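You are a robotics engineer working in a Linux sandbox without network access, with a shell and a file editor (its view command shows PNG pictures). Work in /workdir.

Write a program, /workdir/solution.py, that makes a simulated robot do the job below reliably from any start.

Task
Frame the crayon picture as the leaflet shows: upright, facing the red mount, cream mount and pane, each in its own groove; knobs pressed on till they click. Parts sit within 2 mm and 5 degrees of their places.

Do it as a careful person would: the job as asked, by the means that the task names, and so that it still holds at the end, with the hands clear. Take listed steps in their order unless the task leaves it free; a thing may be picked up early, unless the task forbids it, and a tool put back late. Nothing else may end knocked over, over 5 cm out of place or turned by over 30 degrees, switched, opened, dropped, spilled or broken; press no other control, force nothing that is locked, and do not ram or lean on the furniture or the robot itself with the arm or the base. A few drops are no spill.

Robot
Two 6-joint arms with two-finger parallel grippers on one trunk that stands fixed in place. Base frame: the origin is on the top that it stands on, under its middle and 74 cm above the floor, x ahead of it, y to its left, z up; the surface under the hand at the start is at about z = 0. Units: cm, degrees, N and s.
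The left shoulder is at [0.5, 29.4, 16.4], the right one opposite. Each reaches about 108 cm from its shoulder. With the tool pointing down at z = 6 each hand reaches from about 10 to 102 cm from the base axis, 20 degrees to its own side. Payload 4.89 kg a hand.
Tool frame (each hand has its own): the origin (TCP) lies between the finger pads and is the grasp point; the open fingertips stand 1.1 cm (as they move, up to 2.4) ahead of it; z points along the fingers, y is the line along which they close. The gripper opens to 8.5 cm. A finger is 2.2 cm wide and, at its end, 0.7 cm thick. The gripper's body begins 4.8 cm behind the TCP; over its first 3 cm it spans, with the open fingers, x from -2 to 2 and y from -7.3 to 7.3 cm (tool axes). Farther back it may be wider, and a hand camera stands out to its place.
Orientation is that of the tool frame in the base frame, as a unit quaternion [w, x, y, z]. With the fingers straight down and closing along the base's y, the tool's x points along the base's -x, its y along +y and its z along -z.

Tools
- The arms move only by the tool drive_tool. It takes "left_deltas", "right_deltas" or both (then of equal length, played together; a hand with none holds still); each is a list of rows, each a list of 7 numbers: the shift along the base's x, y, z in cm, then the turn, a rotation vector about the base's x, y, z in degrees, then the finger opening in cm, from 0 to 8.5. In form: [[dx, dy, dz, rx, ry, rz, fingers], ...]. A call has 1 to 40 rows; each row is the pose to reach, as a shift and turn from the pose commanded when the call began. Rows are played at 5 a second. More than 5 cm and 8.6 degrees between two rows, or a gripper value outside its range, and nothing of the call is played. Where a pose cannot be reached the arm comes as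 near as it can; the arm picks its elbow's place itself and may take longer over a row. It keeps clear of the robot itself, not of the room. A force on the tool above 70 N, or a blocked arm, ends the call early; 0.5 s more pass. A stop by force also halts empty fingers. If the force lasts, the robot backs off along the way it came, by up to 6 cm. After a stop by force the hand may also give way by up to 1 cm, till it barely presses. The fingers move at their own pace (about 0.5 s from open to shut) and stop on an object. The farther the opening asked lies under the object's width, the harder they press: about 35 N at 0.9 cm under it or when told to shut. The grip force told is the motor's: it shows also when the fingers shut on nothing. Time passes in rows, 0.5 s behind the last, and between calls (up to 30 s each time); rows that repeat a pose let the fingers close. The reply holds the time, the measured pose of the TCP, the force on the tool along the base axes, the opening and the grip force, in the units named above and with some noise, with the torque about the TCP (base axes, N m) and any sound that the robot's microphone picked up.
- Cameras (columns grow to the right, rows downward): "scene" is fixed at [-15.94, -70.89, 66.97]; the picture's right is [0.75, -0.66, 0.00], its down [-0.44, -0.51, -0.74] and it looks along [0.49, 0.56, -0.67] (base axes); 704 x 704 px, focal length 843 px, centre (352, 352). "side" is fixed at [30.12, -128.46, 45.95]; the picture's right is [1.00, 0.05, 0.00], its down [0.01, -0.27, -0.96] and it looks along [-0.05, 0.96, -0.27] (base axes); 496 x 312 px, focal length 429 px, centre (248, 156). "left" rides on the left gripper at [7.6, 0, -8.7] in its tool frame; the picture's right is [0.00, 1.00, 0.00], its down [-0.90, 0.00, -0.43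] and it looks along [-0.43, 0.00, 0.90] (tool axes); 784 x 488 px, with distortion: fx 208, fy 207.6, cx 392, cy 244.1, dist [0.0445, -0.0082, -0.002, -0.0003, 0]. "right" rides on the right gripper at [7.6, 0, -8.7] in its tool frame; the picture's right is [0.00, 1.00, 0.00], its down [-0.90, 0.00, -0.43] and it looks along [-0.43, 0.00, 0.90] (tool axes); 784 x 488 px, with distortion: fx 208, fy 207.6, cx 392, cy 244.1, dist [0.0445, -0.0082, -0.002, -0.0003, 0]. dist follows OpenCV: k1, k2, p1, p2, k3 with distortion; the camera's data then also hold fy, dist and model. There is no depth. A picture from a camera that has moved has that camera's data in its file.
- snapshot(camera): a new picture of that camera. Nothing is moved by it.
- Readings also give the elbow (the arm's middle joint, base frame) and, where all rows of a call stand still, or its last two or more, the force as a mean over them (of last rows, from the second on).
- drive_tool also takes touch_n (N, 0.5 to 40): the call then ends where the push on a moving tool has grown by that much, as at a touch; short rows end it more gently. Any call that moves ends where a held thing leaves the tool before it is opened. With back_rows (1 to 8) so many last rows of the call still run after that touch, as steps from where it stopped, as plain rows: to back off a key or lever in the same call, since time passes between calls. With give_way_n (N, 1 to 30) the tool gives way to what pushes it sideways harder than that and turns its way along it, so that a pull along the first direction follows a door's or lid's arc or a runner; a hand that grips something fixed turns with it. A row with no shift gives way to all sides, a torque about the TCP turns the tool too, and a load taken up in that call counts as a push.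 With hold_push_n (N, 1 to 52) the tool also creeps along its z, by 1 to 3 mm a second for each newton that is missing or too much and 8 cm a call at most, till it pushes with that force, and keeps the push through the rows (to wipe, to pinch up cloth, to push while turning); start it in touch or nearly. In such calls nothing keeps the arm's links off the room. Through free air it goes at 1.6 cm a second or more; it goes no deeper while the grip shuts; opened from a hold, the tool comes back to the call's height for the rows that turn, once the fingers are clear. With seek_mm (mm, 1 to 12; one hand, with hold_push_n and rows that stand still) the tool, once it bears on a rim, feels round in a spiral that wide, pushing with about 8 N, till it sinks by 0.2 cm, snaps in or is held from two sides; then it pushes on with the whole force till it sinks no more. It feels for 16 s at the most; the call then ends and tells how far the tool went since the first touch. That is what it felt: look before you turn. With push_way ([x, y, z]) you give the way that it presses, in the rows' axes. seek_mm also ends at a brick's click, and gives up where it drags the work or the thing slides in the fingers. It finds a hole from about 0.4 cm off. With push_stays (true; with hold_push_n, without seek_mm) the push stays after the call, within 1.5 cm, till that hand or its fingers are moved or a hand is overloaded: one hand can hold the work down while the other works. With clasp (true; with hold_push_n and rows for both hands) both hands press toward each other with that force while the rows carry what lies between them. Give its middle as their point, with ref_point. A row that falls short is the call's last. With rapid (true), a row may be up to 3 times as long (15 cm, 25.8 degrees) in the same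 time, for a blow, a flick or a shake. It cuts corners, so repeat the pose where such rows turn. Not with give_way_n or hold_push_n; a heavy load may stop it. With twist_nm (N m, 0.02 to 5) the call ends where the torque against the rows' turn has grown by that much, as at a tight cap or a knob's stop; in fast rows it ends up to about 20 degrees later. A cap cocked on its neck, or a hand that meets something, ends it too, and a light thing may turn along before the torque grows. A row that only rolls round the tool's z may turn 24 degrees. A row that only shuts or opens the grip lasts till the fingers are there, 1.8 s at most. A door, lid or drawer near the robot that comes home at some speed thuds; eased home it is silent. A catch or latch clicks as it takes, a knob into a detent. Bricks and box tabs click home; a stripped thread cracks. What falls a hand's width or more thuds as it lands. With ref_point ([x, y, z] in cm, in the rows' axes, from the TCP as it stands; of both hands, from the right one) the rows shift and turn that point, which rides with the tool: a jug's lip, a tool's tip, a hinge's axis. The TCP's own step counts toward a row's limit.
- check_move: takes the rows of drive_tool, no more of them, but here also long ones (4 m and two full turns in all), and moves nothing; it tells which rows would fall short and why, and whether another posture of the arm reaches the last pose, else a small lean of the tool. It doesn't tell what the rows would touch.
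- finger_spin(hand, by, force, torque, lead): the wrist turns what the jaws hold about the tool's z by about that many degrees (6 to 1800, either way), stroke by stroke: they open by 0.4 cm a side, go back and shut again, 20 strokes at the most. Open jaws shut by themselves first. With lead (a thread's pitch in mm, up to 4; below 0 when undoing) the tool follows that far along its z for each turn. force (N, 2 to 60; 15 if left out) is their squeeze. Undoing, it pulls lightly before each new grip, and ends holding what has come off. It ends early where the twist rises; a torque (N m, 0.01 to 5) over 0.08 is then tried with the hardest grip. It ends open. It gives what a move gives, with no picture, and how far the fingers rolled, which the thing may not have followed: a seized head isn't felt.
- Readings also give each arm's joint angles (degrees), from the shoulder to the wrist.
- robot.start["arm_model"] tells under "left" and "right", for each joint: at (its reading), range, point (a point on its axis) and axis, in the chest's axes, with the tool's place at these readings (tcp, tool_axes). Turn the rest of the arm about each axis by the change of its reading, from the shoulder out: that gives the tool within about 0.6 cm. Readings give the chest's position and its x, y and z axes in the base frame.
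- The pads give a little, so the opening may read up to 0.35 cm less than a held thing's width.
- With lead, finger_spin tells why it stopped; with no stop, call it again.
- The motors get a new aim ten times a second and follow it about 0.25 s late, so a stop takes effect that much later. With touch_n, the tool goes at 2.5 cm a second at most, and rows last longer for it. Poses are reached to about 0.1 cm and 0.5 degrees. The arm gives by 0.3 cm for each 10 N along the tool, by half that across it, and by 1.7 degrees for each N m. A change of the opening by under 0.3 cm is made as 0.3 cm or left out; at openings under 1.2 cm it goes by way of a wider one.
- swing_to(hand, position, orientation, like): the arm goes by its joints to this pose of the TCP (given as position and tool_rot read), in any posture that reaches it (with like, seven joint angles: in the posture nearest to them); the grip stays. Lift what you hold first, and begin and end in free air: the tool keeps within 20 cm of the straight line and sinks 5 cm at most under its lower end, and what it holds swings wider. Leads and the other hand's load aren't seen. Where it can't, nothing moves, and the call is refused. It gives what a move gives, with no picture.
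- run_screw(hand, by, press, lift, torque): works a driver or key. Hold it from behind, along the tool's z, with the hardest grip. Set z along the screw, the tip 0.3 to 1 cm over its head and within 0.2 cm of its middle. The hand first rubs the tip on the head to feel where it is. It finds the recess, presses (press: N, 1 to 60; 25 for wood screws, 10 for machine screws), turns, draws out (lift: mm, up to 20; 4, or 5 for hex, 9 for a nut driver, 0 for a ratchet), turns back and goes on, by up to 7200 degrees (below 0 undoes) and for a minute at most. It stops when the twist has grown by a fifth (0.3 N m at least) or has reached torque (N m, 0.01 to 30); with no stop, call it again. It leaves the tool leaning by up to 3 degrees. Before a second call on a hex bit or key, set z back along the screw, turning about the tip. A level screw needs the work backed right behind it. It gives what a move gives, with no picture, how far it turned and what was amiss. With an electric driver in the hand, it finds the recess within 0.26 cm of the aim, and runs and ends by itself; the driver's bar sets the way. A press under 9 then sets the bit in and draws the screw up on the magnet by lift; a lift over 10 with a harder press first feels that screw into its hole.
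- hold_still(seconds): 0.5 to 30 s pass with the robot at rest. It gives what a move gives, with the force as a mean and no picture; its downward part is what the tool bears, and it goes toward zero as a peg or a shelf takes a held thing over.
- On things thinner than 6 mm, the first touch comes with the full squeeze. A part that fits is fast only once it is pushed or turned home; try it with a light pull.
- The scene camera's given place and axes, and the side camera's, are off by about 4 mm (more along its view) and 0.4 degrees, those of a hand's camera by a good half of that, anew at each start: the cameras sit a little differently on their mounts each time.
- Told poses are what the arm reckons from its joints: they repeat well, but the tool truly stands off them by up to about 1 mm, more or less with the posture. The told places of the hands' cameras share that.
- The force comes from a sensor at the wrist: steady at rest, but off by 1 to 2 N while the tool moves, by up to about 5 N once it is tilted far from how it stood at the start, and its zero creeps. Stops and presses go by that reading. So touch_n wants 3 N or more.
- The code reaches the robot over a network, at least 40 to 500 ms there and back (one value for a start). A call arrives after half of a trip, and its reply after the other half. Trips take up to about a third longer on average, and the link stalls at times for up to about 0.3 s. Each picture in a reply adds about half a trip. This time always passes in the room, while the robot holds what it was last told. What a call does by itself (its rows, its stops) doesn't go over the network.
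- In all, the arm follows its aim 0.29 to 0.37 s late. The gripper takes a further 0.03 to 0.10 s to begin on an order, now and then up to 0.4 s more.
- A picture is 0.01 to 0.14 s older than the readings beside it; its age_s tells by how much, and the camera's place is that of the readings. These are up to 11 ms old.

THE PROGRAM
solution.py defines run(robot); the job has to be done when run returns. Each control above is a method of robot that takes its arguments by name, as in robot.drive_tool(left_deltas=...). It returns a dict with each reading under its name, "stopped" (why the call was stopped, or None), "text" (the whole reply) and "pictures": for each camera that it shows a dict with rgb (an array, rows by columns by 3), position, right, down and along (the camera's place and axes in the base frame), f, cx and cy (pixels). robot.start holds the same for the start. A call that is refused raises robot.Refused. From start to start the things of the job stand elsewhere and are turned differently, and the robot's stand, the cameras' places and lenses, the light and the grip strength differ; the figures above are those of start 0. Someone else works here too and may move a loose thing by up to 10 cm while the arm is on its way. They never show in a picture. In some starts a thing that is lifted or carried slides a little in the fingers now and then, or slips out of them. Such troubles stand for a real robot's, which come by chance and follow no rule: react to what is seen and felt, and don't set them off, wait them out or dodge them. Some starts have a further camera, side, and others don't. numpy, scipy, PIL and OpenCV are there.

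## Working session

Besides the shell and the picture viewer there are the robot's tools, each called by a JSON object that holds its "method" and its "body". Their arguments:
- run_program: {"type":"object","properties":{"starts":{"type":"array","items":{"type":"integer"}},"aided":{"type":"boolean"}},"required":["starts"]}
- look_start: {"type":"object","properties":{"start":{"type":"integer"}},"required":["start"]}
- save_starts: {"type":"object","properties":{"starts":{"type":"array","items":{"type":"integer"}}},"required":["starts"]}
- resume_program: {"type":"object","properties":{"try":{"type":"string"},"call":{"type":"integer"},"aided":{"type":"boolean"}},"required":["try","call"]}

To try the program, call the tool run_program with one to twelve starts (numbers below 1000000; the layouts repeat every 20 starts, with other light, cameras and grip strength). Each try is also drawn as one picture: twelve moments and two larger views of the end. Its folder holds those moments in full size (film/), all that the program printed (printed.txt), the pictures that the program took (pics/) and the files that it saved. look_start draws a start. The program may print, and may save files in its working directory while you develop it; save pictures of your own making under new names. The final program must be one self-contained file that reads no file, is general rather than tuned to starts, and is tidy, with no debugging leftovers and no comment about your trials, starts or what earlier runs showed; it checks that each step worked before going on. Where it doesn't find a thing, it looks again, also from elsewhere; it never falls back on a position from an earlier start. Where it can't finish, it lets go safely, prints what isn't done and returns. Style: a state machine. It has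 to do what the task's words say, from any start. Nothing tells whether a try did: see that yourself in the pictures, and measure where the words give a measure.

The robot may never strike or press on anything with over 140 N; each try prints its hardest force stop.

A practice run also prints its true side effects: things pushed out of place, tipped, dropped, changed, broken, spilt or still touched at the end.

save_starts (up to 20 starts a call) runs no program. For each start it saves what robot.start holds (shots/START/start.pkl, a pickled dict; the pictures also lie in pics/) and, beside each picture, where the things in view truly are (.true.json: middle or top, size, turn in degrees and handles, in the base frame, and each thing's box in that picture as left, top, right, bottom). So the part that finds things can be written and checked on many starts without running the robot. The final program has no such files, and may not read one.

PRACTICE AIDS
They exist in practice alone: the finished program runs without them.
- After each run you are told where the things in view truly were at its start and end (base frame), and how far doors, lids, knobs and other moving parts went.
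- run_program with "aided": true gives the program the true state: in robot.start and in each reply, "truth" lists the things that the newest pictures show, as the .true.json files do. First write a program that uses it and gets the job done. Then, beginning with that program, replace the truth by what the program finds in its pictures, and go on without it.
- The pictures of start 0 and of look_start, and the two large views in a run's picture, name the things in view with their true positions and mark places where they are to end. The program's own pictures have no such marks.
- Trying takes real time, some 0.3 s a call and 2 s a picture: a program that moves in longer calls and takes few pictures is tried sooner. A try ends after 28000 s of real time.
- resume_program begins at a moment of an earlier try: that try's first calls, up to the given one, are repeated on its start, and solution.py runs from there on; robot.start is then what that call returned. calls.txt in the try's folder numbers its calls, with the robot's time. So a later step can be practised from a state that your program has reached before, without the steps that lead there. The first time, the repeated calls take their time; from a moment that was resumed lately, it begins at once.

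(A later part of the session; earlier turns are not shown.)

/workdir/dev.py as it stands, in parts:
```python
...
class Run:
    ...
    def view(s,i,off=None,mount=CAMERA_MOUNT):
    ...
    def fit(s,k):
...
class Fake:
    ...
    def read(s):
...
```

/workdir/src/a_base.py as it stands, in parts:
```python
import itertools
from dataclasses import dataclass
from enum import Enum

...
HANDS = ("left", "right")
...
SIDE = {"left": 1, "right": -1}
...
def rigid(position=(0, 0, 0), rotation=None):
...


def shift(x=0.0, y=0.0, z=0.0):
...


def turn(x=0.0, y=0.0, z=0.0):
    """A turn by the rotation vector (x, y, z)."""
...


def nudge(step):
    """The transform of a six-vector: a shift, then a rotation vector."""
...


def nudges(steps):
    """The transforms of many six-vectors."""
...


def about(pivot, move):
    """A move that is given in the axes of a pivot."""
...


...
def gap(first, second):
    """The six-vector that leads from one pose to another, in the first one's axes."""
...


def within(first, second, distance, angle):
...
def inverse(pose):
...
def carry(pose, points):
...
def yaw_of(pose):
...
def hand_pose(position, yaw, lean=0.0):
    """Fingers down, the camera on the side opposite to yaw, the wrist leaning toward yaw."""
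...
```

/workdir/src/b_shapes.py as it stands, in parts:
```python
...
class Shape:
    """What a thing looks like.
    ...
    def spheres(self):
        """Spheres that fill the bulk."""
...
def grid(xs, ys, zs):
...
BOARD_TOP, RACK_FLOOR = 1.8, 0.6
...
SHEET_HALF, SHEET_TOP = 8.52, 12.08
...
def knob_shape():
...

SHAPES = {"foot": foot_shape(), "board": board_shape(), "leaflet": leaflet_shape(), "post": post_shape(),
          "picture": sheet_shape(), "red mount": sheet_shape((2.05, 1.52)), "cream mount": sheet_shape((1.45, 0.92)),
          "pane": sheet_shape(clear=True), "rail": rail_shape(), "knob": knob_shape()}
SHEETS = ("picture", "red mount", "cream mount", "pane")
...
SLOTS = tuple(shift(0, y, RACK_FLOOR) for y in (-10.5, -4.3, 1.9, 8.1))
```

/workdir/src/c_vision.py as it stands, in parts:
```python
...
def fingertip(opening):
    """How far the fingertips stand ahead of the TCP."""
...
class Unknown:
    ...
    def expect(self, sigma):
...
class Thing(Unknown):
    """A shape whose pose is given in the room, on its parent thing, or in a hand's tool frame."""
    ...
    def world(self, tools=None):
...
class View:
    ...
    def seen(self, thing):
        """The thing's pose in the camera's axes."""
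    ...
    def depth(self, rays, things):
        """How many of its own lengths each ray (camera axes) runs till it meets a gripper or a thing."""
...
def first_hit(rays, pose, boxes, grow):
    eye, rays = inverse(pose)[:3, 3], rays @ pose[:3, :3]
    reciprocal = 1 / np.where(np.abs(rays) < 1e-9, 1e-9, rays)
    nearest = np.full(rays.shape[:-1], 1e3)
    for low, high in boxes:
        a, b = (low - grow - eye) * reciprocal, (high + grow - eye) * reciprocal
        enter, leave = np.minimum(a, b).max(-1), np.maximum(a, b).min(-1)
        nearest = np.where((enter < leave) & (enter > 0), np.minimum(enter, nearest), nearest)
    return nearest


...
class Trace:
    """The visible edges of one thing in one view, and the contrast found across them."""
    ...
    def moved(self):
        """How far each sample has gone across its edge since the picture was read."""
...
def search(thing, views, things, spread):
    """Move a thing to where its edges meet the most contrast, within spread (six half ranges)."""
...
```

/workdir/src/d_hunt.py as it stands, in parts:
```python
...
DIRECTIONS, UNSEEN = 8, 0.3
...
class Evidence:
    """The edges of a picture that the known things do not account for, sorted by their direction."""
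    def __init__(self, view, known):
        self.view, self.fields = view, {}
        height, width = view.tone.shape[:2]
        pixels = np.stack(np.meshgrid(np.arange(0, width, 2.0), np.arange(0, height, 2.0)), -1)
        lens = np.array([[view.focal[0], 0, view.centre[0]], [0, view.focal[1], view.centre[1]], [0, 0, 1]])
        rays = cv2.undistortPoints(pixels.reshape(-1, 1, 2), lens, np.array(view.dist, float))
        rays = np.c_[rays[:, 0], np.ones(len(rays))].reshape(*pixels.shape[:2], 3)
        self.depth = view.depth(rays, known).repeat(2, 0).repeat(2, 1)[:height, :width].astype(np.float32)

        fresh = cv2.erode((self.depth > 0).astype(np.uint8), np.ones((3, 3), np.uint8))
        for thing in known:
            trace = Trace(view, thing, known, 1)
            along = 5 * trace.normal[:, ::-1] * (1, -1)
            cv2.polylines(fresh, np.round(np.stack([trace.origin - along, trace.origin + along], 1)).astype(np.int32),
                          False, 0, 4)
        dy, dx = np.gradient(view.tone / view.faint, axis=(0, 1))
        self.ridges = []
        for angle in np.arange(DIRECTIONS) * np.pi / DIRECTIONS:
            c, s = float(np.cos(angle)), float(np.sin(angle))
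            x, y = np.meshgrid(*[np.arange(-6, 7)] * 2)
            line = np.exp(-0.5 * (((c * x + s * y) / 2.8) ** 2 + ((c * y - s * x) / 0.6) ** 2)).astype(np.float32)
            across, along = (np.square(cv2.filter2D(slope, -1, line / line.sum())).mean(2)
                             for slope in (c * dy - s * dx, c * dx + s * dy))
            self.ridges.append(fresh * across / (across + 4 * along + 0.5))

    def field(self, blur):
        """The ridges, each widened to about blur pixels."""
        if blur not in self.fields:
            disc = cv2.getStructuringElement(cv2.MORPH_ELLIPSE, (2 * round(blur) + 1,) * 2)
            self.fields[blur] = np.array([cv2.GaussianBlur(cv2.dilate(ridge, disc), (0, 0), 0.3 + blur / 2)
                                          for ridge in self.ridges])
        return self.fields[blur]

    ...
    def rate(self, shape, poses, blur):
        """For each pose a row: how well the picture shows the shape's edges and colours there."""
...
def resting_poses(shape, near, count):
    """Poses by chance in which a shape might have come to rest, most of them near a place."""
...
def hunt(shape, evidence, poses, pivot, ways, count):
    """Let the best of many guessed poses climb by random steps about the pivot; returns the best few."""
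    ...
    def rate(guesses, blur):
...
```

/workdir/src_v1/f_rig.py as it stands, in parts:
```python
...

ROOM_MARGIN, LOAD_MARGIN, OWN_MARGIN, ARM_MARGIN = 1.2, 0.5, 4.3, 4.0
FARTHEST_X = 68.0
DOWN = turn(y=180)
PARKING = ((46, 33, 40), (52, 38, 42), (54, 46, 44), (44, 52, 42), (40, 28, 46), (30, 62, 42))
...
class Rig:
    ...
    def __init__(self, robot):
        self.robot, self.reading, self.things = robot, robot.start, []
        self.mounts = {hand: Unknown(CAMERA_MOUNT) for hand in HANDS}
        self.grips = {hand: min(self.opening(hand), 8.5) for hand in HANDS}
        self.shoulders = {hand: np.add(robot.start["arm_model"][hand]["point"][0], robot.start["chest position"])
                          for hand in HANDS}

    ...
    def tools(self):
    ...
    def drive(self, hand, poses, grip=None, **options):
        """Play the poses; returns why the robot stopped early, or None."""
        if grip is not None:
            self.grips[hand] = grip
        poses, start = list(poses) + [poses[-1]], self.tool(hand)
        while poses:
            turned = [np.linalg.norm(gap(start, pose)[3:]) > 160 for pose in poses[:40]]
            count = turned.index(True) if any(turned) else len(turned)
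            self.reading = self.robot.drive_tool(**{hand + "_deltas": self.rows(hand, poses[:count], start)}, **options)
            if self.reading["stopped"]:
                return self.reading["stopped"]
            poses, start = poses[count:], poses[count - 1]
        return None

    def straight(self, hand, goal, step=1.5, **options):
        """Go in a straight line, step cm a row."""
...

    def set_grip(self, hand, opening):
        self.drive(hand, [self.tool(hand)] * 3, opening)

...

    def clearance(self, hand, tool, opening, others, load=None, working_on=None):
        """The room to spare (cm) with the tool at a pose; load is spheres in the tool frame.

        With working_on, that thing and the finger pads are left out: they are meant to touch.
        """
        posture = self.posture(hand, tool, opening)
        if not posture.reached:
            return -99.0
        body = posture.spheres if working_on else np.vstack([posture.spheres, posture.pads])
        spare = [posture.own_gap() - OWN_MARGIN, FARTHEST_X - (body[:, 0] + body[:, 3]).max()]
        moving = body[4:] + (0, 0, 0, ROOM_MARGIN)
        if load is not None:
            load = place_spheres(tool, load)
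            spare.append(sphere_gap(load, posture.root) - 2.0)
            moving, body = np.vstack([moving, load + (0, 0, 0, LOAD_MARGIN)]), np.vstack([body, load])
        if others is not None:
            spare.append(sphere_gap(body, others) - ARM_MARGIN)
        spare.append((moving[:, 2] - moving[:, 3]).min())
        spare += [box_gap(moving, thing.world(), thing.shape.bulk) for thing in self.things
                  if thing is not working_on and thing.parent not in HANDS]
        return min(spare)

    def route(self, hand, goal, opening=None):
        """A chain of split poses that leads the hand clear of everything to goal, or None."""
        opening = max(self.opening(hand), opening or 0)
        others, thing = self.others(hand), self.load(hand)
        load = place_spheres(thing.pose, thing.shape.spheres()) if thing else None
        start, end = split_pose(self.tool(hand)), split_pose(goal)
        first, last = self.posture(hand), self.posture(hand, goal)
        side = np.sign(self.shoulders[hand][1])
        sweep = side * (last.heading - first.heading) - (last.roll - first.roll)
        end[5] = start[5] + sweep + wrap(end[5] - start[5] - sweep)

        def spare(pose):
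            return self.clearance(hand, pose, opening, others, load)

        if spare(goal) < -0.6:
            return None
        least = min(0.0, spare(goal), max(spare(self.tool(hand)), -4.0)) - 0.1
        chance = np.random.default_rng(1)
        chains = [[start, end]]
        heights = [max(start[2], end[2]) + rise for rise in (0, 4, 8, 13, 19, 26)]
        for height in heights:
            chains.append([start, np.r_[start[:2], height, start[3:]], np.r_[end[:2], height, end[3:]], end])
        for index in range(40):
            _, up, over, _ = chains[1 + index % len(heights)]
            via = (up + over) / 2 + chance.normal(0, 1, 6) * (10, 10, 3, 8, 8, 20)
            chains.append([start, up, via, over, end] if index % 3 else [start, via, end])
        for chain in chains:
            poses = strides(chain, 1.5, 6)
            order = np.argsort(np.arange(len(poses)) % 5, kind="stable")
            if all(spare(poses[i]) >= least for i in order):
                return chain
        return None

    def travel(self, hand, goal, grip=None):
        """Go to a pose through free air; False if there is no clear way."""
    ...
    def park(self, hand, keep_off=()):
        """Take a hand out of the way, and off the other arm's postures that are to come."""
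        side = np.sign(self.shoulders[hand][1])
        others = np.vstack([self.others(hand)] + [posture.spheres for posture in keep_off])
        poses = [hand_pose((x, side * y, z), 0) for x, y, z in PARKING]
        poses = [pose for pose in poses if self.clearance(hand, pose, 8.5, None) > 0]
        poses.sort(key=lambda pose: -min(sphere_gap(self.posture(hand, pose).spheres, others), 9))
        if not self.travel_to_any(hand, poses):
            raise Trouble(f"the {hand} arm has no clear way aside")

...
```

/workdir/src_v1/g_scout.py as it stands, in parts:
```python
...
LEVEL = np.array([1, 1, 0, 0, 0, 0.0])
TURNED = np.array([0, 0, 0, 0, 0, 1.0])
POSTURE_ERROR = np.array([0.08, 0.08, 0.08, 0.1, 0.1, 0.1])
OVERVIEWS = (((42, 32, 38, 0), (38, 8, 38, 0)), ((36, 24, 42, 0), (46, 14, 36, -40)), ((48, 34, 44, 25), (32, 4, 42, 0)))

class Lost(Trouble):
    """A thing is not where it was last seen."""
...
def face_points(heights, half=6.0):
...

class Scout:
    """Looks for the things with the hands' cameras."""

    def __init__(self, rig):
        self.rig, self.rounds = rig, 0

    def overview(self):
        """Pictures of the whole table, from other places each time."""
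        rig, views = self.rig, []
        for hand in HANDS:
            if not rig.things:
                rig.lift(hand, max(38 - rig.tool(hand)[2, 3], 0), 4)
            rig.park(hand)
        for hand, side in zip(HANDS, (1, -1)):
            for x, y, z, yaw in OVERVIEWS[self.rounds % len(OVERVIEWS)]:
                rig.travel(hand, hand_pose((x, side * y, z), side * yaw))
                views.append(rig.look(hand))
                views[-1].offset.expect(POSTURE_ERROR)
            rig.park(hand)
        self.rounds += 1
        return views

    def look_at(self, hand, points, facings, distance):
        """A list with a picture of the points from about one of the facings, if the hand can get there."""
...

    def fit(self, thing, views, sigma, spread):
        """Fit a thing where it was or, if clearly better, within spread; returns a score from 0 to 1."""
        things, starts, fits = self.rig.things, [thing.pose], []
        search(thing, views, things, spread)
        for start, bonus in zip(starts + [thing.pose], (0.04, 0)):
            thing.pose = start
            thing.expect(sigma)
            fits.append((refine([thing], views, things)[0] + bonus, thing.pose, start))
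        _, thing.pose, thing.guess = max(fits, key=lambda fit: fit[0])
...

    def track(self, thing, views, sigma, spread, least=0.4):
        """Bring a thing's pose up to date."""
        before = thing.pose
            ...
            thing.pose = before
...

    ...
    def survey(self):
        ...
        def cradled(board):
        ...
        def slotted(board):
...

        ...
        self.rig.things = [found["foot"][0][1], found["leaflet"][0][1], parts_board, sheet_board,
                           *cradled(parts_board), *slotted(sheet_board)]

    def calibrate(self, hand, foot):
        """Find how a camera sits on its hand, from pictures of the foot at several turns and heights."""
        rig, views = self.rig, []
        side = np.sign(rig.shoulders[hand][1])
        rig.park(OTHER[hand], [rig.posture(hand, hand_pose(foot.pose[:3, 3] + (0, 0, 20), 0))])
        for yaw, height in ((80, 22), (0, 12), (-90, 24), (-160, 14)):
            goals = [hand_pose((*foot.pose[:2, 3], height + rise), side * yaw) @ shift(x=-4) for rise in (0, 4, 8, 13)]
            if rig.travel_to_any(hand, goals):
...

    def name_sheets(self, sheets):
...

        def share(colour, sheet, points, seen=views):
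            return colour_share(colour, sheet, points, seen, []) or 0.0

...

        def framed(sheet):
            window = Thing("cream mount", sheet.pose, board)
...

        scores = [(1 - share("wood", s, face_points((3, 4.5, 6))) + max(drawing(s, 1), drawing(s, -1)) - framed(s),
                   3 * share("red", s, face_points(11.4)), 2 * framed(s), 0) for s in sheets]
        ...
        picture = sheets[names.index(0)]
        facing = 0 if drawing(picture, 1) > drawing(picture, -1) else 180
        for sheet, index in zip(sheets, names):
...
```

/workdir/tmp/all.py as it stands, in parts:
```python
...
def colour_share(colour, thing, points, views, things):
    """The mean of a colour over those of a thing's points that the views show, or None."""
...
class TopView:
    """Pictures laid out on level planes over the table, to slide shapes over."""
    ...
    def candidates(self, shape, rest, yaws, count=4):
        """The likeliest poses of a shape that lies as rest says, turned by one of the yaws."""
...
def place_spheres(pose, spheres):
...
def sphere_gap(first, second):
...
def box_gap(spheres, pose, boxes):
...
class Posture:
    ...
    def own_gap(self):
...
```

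View /workdir/tmp/a.png

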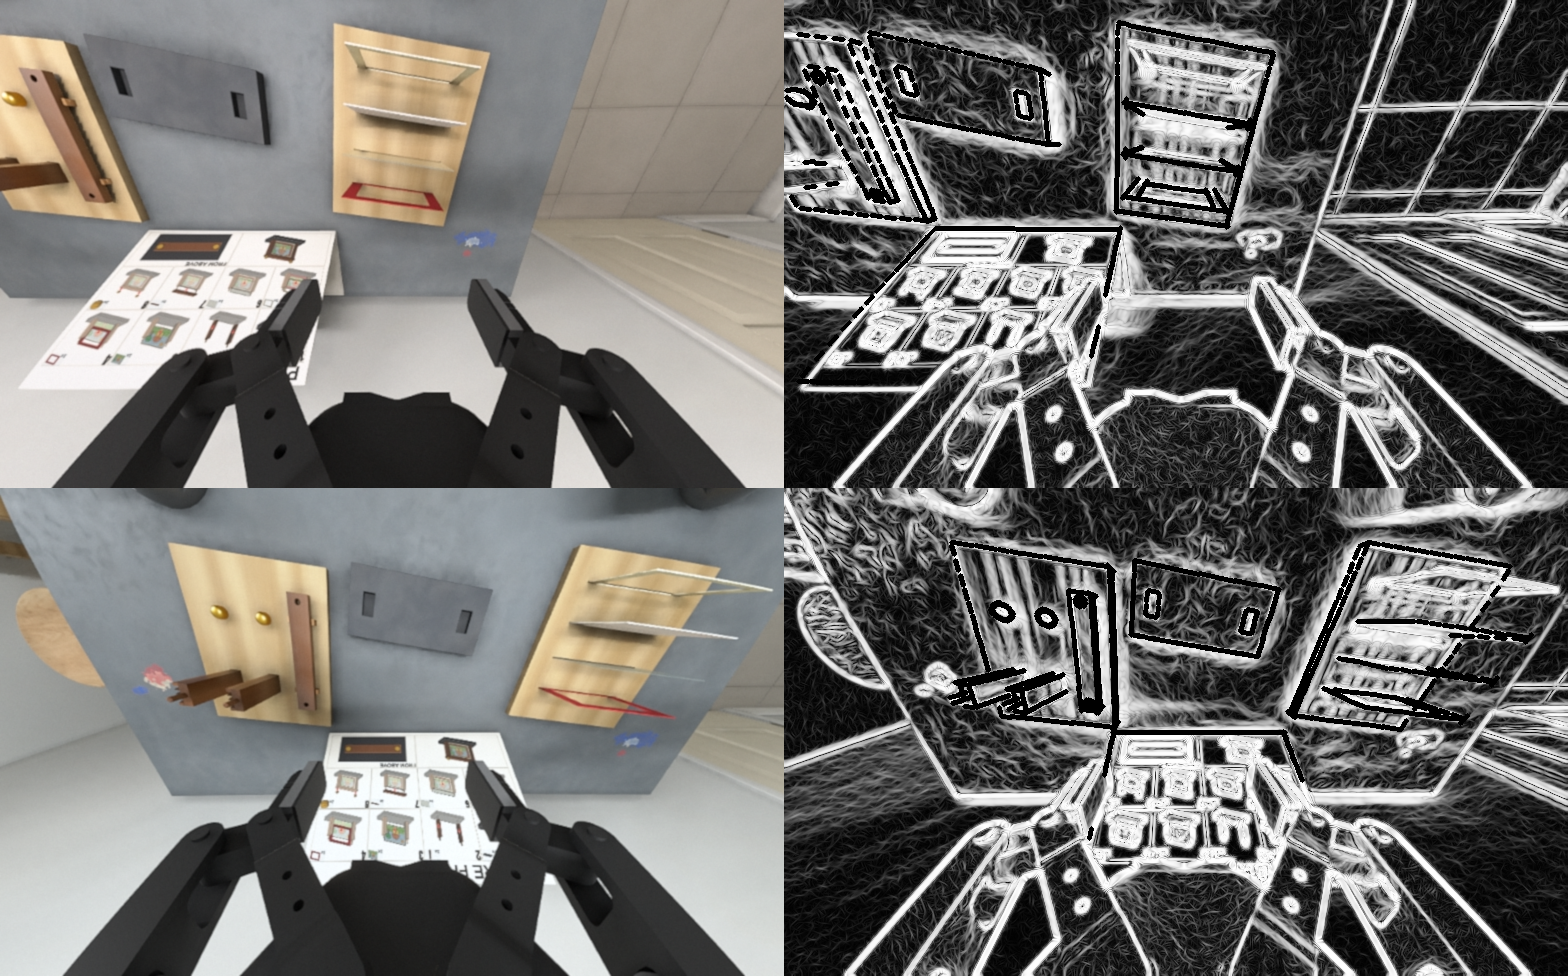

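```bash
cd /workdir && cat > sub.py <<'EOF'
def sub(path, old, new):
    path='/workdir/'+path; s=open(path).read()
    assert s.count(old)==1, (path, s.count(old), old)
    open(path,'w').write(s.replace(old,new))
EOF
python3 - <<'EOF'
from sub import sub
sub('src/c_vision.py','''    eye, rays = inverse(pose)[:3, 3], rays @ pose[:3, :3]
    reciprocal = 1 / np.where(np.abs(rays) < 1e-9, 1e-9, rays)
    nearest = np.full(rays.shape[:-1], 1e3)
    for low, high in boxes:
        a, b = (low - grow - eye) * reciprocal, (high + grow - eye) * reciprocal
        enter, leave = np.minimum(a, b).max(-1), np.maximum(a, b).min(-1)
        nearest = np.where((enter < leave) & (enter > 0), np.minimum(enter, nearest), nearest)
    return nearest
''','''    eye, runs = inverse(pose)[:3, 3], pose[:3, :3].T @ rays.reshape(-1, 3).T
    reciprocal = 1 / np.where(np.abs(runs) < 1e-9, 1e-9, runs)
    nearest = np.full(runs.shape[1], 1e3)
    for low, high in boxes:
        a, b = (low - grow - eye)[:, None] * reciprocal, (high + grow - eye)[:, None] * reciprocal
        enter, leave = np.minimum(a, b).max(0), np.maximum(a, b).min(0)
        nearest = np.where((enter < leave) & (enter > 0), np.minimum(enter, nearest), nearest)
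    return nearest.reshape(rays.shape[:-1])
''')
s=open('src/d_hunt.py').read()
a=s.index('        fresh = cv2.erode'); b=s.index('    def field(')
s=s[:a]+'''        fresh = np.ones((height, width), np.uint8)
        for thing in known:
            trace = Trace(view, thing, known, 1)
            along = 7 * trace.normal[:, ::-1] * (1, -1)
            strokes = np.round(np.stack([trace.origin - along, trace.origin + along], 1)).astype(np.int32)
            cv2.polylines(fresh, strokes, False, 0, 4)

        dy, dx = np.gradient((view.tone - cv2.GaussianBlur(view.tone, (0, 0), 2.5)) / view.faint, axis=(0, 1))
        x, y = np.meshgrid(*[np.arange(-7, 8)] * 2)
        energies = []
        for angle in np.arange(DIRECTIONS) * np.pi / DIRECTIONS:
            c, s = float(np.cos(angle)), float(np.sin(angle))
            line = np.exp(-0.5 * (((c * x + s * y) / 3) ** 2 + ((c * y - s * x) / 0.6) ** 2)).astype(np.float32)
            energies.append(np.square(cv2.filter2D(c * dy - s * dx, -1, line / line.sum())).mean(2))
        strongest = np.max(energies, 0)
        rival = 0.15 * cv2.dilate(strongest, np.ones((7, 7), np.uint8)) + 0.25
        clutter = 8 * cv2.GaussianBlur(np.median(energies, 0), (0, 0), 6)
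        self.ridges = [fresh * energy / (strongest + rival + clutter) for energy in energies]

'''+s[b:]
open('src/d_hunt.py','w').write(s)
EOF
cat > tmp/h1.py <<'EOF'
exec(open('/workdir/dev.py').read())
import time
R=Run('014_start45')
for k in range(len(R.F)):
    V,T,F=R.fit(k)
    if F[0].name=='post': break
V,T,F=R.fit(k); M={}
for j in range(k+12):
    for v in R.fit(j)[0]: M[v.hand]=v.mount.pose
V=[R.view(i,None,M[R.V[i][1]]) for i in range(4)]
for name in ('post','rail','pane','red mount','picture','knob','cream mount'):
    part=[t for t in T if t.name==name][0]; known=[t for t in T if t is not part]; W=part.world()
    t0=time.time(); E=[Evidence(v,known) for v in V]; t1=time.time()
    P=hunt(part.shape,E,resting_poses(part.shape,W[:3,3]+(8,-8,0),150000),part.shape.centre,np.array([1,1,1,6,6,6.]),3)
    print(name,'%.1f %.1f'%(t1-t0,time.time()-t1))
    for p in P: print('   ',gap(W@part.shape.centre,p@part.shape.centre).round(1), np.mean([e.rate(part.shape,p[None],1) for e in E],0))
    print('   true',np.mean([e.rate(part.shape,W[None],1) for e in E],0))
    if name=='pane': cv2.imwrite('/workdir/tmp/a.png',np.hstack([255*np.max(E[i].ridges,0) for i in (0,3)]).astype(np.uint8))
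EOF
python3 tmp/h1.py
```

```text
post 11.9 21.1
    [   0.1    0.     0.8 -178.    -4.4   -6.9] [[0.453 0.825 1.    0.926]]
    [   0.1    0.2   -0.    -1.3    3.  -179.1] [[0.409 0.957 1.    0.825]]
    [   0.7    0.5   -0.8    2.9    1.9 -164. ] [[0.377 1.    1.    0.825]]
   true [[0.416 0.923 1.    0.825]]
rail 16.3 28.8
    [   0.     0.1    0.2 -178.9   -0.4   -0.8] [[0.546 0.973]]
   true [[0.535 0.972]]
pane 15.3 12.6
    [-41.7 -26.7   1.6 119.   36.7  90.4] [[0.57]]
    [-0.   0.   1.1 -1.2 -0.3 -0.6] [[0.546]]
    [ -1.2   0.1   1.9  15.7   1.5 178.9] [[0.521]]
   true [[0.375]]
red mount 12.9 17.5
    [ -0.1   0.1   0.8   0.  179.7  -2.9] [[0.653]]
    [ -41.   -20.8    1.   101.   -31.3 -106.8] [[0.61]]
   true [[0.581]]
picture 11.4 10.9
    [   0.1   -0.1    0.8   -1.     1.3 -179.8] [[0.596]]
    [  0.4   0.1   3.4   5.  -87.4  -3.8] [[0.575]]
    [  -1.9    0.1    3.4 -123.9    4.6 -124.7] [[0.574]]
   true [[0.461]]
knob 11.0 4.1
    [  -0.1   -0.    -0.2   -8.5 -173.5  -15.3] [[0.959 1.   ]]
   true [[0.931 0.947]]
cream mount 14.0 23.6
    [   1.6    0.7    3.1 -161.7   -6.2   45. ] [[0.592]]
    [ 0.8  0.7  3.2 12.5 27.7  3.9] [[0.579]]
    [  0.   -0.    0.8  -0.3 179.9  -0.1] [[0.572]]
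   true [[0.524]]
```

View /workdir/tmp/a.png

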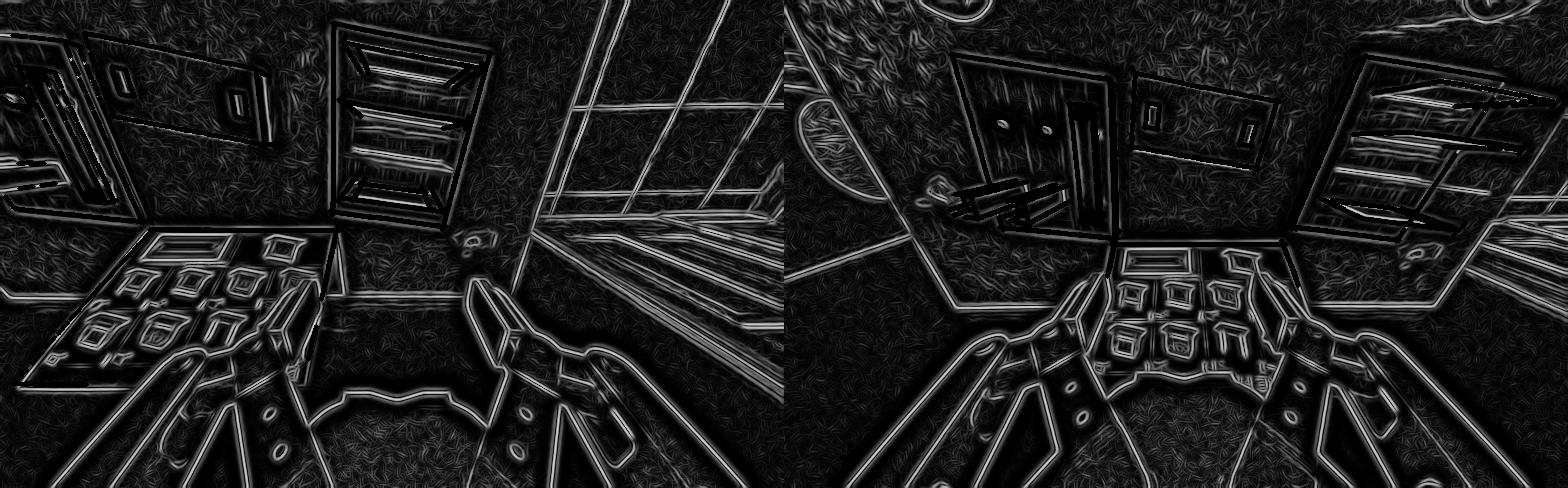

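```bash
cd /workdir && python3 - <<'EOF'
from sub import sub
sub('src/d_hunt.py','''        self.depth = view.depth(rays, known).repeat(2, 0).repeat(2, 1)[:height, :width].astype(np.float32)
''','''        depth = view.depth(rays, known)
        for leaflet in (thing for thing in known if thing.name == "leaflet"):
            depth[first_hit(rays, view.seen(leaflet), leaflet.shape.bulk, 0) < depth] = 0
        self.depth = depth.repeat(2, 0).repeat(2, 1)[:height, :width].astype(np.float32)
''')
sub('src/b_shapes.py','''SHAPES = {"foot"''','''def slot_shape():
    return Shape([[(-SHEET_HALF, 0, BOARD_TOP - RACK_FLOOR), (SHEET_HALF, 0, BOARD_TOP - RACK_FLOOR)]])


SHAPES = {"foot"''')
sub('src/b_shapes.py','''"knob": knob_shape()}''','''"knob": knob_shape(), "slot": slot_shape()}''')

# ---- rig
sub('src/f_rig.py','''ROOM_MARGIN, LOAD_MARGIN, OWN_MARGIN, ARM_MARGIN = 1.2, 0.5, 4.3, 4.0
''','''ROOM_MARGIN, LOAD_MARGIN, OWN_MARGIN, ARM_MARGIN = 1.2, 0.5, 4.3, 4.0
SAG = 2.0  # by which a carried part may slide down in the fingers
''')
sub('src/f_rig.py','''        self.robot, self.reading, self.things = robot, robot.start, []
''','''        self.robot, self.reading, self.things, self.clicks = robot, robot.start, [], 0
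''')
sub('src/f_rig.py','''            if self.reading["stopped"]:
                return''','''            self.clicks += bool(re.search(r"heard:.*(snap|click)", self.reading["text"]))
            if self.reading["stopped"]:
                return''')
sub('src/a_base.py','import itertools\n','import itertools\nimport re\n')
s=open('src/f_rig.py').read()
a=s.index('    def clearance('); b=s.index('    def route(')
s=s[:a]+'''    def room(self, spheres, but=None):
        """How far the spheres are from the table and from all things that no hand holds."""
        gaps = [box_gap(spheres, thing.world(), thing.shape.bulk) for thing in self.things
                if thing is not but and thing.parent not in HANDS]
        return min(gaps + [(spheres[:, 2] - spheres[:, 3]).min()])

    def clearance(self, hand, tool, opening, others=None, load=None, working_on=None, margin=ROOM_MARGIN):
        """The room to spare (cm) with the tool at a pose; load is spheres in the tool frame.

        With working_on, that thing and the finger pads are left out: they are meant to touch.
        """
        posture = self.posture(hand, tool, opening)
        if not posture.reached:
            return -99.0
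        body = posture.spheres if working_on else np.vstack([posture.spheres, posture.pads])
        spare = [posture.own_gap() - OWN_MARGIN, FARTHEST_X - (body[:, 0] + body[:, 3]).max()]
        moving = body[4:] + (0, 0, 0, margin)
        if load is not None:
            load = place_spheres(tool, load)
            spare.append(sphere_gap(load, posture.root) - 2.0)
            moving = np.vstack([moving, load + (0, 0, 0, LOAD_MARGIN), load + (0, 0, -SAG, LOAD_MARGIN)])
            body = np.vstack([body, load])
        if others is not None:
            spare.append(sphere_gap(body, others) - ARM_MARGIN)
        return min(spare + [self.room(moving, working_on)])

'''+s[b:]
open('src/f_rig.py','w').write(s)
sub('src/f_rig.py','''        side = np.sign(self.shoulders[hand][1])
        sweep = side * (last''','''        sweep = SIDE[hand] * (last''')
sub('src/f_rig.py','''        if spare(goal) < -0.6:
            return None
        least = min(0.0, spare(goal), max(spare(self.tool(hand)), -4.0)) - 0.1
''','''        ends = [(pose, max(spare(pose), -5.0)) for pose in (self.tool(hand), goal)]
        if ends[1][1] < -0.6:
            return None

        def least(pose):
            """Straight above a tight end, the way may be as tight as there."""
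            aside = [np.linalg.norm((pose - at)[:2, 3]) + np.linalg.norm(gap(at, pose)[3:]) / 8 for at, _ in ends]
            return min(0.0, *(room + 0.5 * away for (_, room), away in zip(ends, aside))) - 0.1

''')
sub('src/f_rig.py','spare(poses[i]) >= least for','spare(poses[i]) >= least(poses[i]) for')
sub('src/f_rig.py','''        side = np.sign(self.shoulders[hand][1])
        others = np.vstack([self.others(hand)] + [posture.spheres for posture in keep_off])
        poses = [hand_pose((x, side * y, z), 0) for x, y, z in PARKING]
        poses = [pose for pose in poses if self.clearance(hand, pose, 8.5, None) > 0]''','''        others = np.vstack([self.others(hand)] + [posture.spheres for posture in keep_off])
        poses = [hand_pose((x, SIDE[hand] * y, z), 0) for x, y, z in PARKING]
        poses = [pose for pose in poses if self.clearance(hand, pose, 8.5) > 0]''')
sub('src/f_rig.py','''    def set_grip(self''','''    def back_off(self, hand, distance, **options):
        return self.straight(hand, self.tool(hand) @ shift(z=-distance), 1.0, **options)

    def set_grip(self''')

# ---- scout
sub('src/g_scout.py','''        self.rig, self.rounds = rig, 0
''','''        self.rig, self.rounds, self.slots = rig, 0, []
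''')
sub('src/g_scout.py','''        for hand, side in zip(HANDS, (1, -1)):
            for x, y, z, yaw in OVERVIEWS[self.rounds % len(OVERVIEWS)]:
                rig.travel(hand, hand_pose((x, side * y, z), side * yaw))
''','''        for hand in HANDS:
            for x, y, z, yaw in OVERVIEWS[self.rounds % len(OVERVIEWS)]:
                rig.travel(hand, hand_pose((x, SIDE[hand] * y, z), SIDE[hand] * yaw))
''')
sub('src/g_scout.py','''        side = np.sign(rig.shoulders[hand][1])
''','')
sub('src/g_scout.py','''            goals = [hand_pose((*foot.pose[:2, 3], height + rise), side * yaw) @ shift(x=-4) for rise in (0, 4, 8, 13)]''','''            goals = [hand_pose((*foot.pose[:2, 3], height + rise), SIDE[hand] * yaw) @ shift(x=-4)
                     for rise in (0, 4, 8, 13)]''')
sub('src/g_scout.py','''                           *cradled(parts_board), *slotted(sheet_board)]
''','''                           *cradled(parts_board), *slotted(sheet_board)]
        self.slots = [Thing("slot", pose, sheet_board) for pose in SLOTS]
''')
sub('src/g_scout.py','''    def track(self, thing''','''    def fit_best(self, thing, starts, views, sigma, spread=None):
        """Fit a thing from each of several starts, of which the first is the likeliest; returns the best score."""
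        fits = []
        for index, thing.pose in enumerate(starts):
            fits.append((self.fit(thing, views, sigma, spread) + 0.03 * (index == 0), thing.pose))
        score, thing.pose = max(fits, key=lambda fit: fit[0])
        thing.expect(sigma)
        return score

    def track(self, thing''')
sub('src/g_scout.py','''        things, starts, fits = self.rig.things, [thing.pose], []
        search(thing, views, things, spread)
        for start, bonus in zip(starts + [thing.pose], (0.04, 0)):
''','''        things, starts, fits = self.rig.things, [thing.pose], []
        if spread is not None:
            search(thing, views, things, spread)
            starts.append(thing.pose)
        for start, bonus in zip(starts, (0.04, 0)):
''')
sub('src/g_scout.py','''    def fit(self, thing, views, sigma, spread):''','''    def fit(self, thing, views, sigma, spread=None):''')
s=open('src/g_scout.py').read()
a=s.index('        def share(colour'); b=s.index('        def framed(')
s=s[:a]+'''        def share(colour, sheet, points):
            return colour_share(colour, sheet, points, views, []) or 0.0

        def drawing(sheet, yaw):
            return sky(Thing("picture", sheet.world() @ turn(z=yaw)), views)

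'''+s[b:]
s=s.replace('max(drawing(s, 1), drawing(s, -1))','max(drawing(s, 0), drawing(s, 180))').replace('drawing(picture, 1) > drawing(picture, -1)','drawing(picture, 0) > drawing(picture, 180)')
s=s.replace('''class Scout:''','''def sky(picture, views):
    """How much sky the picture has where it should; a face that is not seen counts as neither way."""
    views = [view for view in views if inverse(view.seen(picture))[1, 3] > 4]
    share = colour_share("sky", picture, face_points((9.5, 10.2, 10.9)), views, [])
    return 0.2 if share is None else share


def flips(part):
    """The part's pose, and the three that fill the same box the other ways round."""
    return [part.pose @ about(part.shape.centre, turn(*axis)) for axis in np.vstack([np.zeros(3), 180 * np.eye(3)])]


class Scout:''')
s=s.replace('''OVERVIEWS =''','''FREE_SIGMA, FREE_STRIDE = np.array([0.4, 0.4, 0.4, 4, 4, 4]), np.array([1, 1, 1, 6, 6, 6.0])
SLIDES = np.array([1, 0, 1, 0, 1, 0])
HELD_SIGMA = np.array([0.25, 0.03, 0.2, 0.4, 1.2, 0.4])
OVERVIEWS =''')
s+='''
    def relocate(self, views):
        """Find the foot, the boards and the leaflet again, wherever they have been moved."""
        top = TopView(views)
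        for thing in self.rig.things:
            if thing.name in ("foot", "board", "leaflet"):
                before, yaws = thing.pose, yaw_of(thing.pose) + np.arange(-60, 61, 3)
                starts = [pose for pose in top.candidates(thing.shape, np.eye(4), yaws, 6) if within(before, pose, 18, 90)]
                if self.fit_best(thing, [before] + starts, views, LEVEL + 3 * TURNED, LEVEL + 4 * TURNED) < 0.35:
                    thing.pose = before
                    raise Lost(thing)

    def look_around(self, points, distance, count):
        """Slanting pictures of some points from several sides."""
        centre = np.mean(points, axis=0)
        hand = "left" if centre[1] > 0 else "right"
        views, bearings = [], np.radians(50 * self.rounds + np.arange(count) * 360 / count)
        for bearing in bearings:
            views += self.look_at(hand, points, [(np.cos(bearing), np.sin(bearing), 1.2)], distance)
        return views

    def find(self, part, views, likely):
        """Find a part however it lies; likely lists poses where it may well be."""
        shape, known = part.shape, [thing for thing in self.rig.things if thing is not part] + self.slots
        near = carry(part.world() @ shape.centre, (0, 0, 0)) * (1, 1, 0)
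        views = views + self.look_around(near + grid((-7, 7), (-7, 7), 4), 27, 3)
        poses = np.concatenate([likely, resting_poses(shape, near, 150000)])
        guesses = hunt(shape, [Evidence(view, known) for view in views], poses, shape.centre, FREE_STRIDE, 5)
        before = part.world()
        part.parent, part.pivot = None, shape.centre
        fits = [(self.fit_best(part, [guess], views, FREE_SIGMA), part.pose) for guess in guesses + likely]
        for _, part.pose in sorted(fits, key=lambda fit: -fit[0])[:2]:
            if self.look_closely(part, known) > 0.5:
                return
        part.pose = before
        raise Lost(part)

    def look_closely(self, part, known):
        """Fit a part in all six ways to close pictures, and tell which way round it is; returns the score."""
        shape = part.shape
        views = self.look_around(carry(part.pose, shape.corners), 11 + 0.6 * np.ptp(shape.corners, axis=0).max(), 3)
        if len(views) < 2:
            return 0.0
        if part.name == "knob":
            centre = rigid(carry(part.pose @ shape.centre, (0, 0, 0)))
            turns = [turn(), turn(x=180)] + [turn(z=yaw) @ turn(x=90) for yaw in range(0, 360, 30)]
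            return self.fit_best(part, [centre @ way @ inverse(shape.centre) for way in turns], views,
                                 (0.3, 0.3, 0.3, 8, 8, 0), (0.5, 0.5, 0.5, 0, 0, 0))
        steps = np.random.default_rng(5).normal(0, 1, (6000, 6)) * FREE_STRIDE
        guesses = hunt(shape, [Evidence(view, known) for view in views], part.pose @ about(shape.centre, nudges(steps)),
                       shape.centre, FREE_STRIDE / 2, 3)
        self.fit_best(part, [part.pose] + guesses, views, FREE_SIGMA, FREE_STRIDE * 0.6)
        if part.name == "post":
            return self.fit_best(part, flips(part), views, FREE_SIGMA, (0.3, 0.3, 3, 0, 0, 0))
        if part.name == "picture":
            part.pose = max(flips(part), key=lambda pose: sky(Thing("picture", pose), views))
        else:
            part.pose = max(flips(part), key=lambda pose: pose[2, 2])
        return self.fit(part, views, FREE_SIGMA)

    def track_held(self, part, views, wide=False):
        """Bring a held part's pose up to date: it may have slid or turned between the pads."""
        pads = part.pose @ part.pivot
        square = rigid((0, 0, pads[2, 3]))
        part.pose = square @ nudge(gap(square, pads) * SLIDES) @ inverse(part.pivot)
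        if part.name == "knob":
            return self.track(part, views, HELD_SIGMA * (0.6, 1, 0.6, 0, 0, 0), (0.8, 0, 1, 0, 0, 0), least=0.3)
        known = [thing for thing in self.rig.things if thing is not part]
        tool = views[0].tools[part.parent]
        steps = np.random.default_rng(6).normal(0, 1, (6000, 6)) * ((2, 0, 2, 0, 25, 0) if wide else (1, 0, 1.5, 0, 5, 0))
        guesses = hunt(part.shape, [Evidence(view, known) for view in views],
                       tool @ part.pose @ about(part.pivot, nudges(steps)), part.pivot, FREE_STRIDE * SLIDES / 2, 2)
        before = part.pose
        starts = [before] + [inverse(tool) @ guess for guess in guesses]
        if self.fit_best(part, starts, views, HELD_SIGMA, 4 * HELD_SIGMA * SLIDES) < 0.35:
            part.pose = before
            raise Lost(part)
'''
open('src/g_scout.py','w').write(s)
EOF
grep -n "fingertip\|def search" src/c_vision.py | head -3; python3 -c "
exec(open('/workdir/dev.py').read())
print([ (w,round(fingertip(w),2)) for w in (0,0.2,1.4,2,2.2,3,3.6,4.6,6,8.5)])"
```

```text
12:def fingertip(opening):
13:    """How far the fingertips stand ahead of the TCP."""
19:    half, tip = opening / 2, fingertip(opening)
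[(0, np.float64(2.4)), (0.2, np.float64(2.41)), (1.4, np.float64(2.43)), (2, np.float64(2.42)), (2.2, np.float64(2.41)), (3, np.float64(2.36)), (3.6, np.float64(2.3)), (4.6, np.float64(2.17)), (6, np.float64(1.9)), (8.5, np.float64(1.1))]
```

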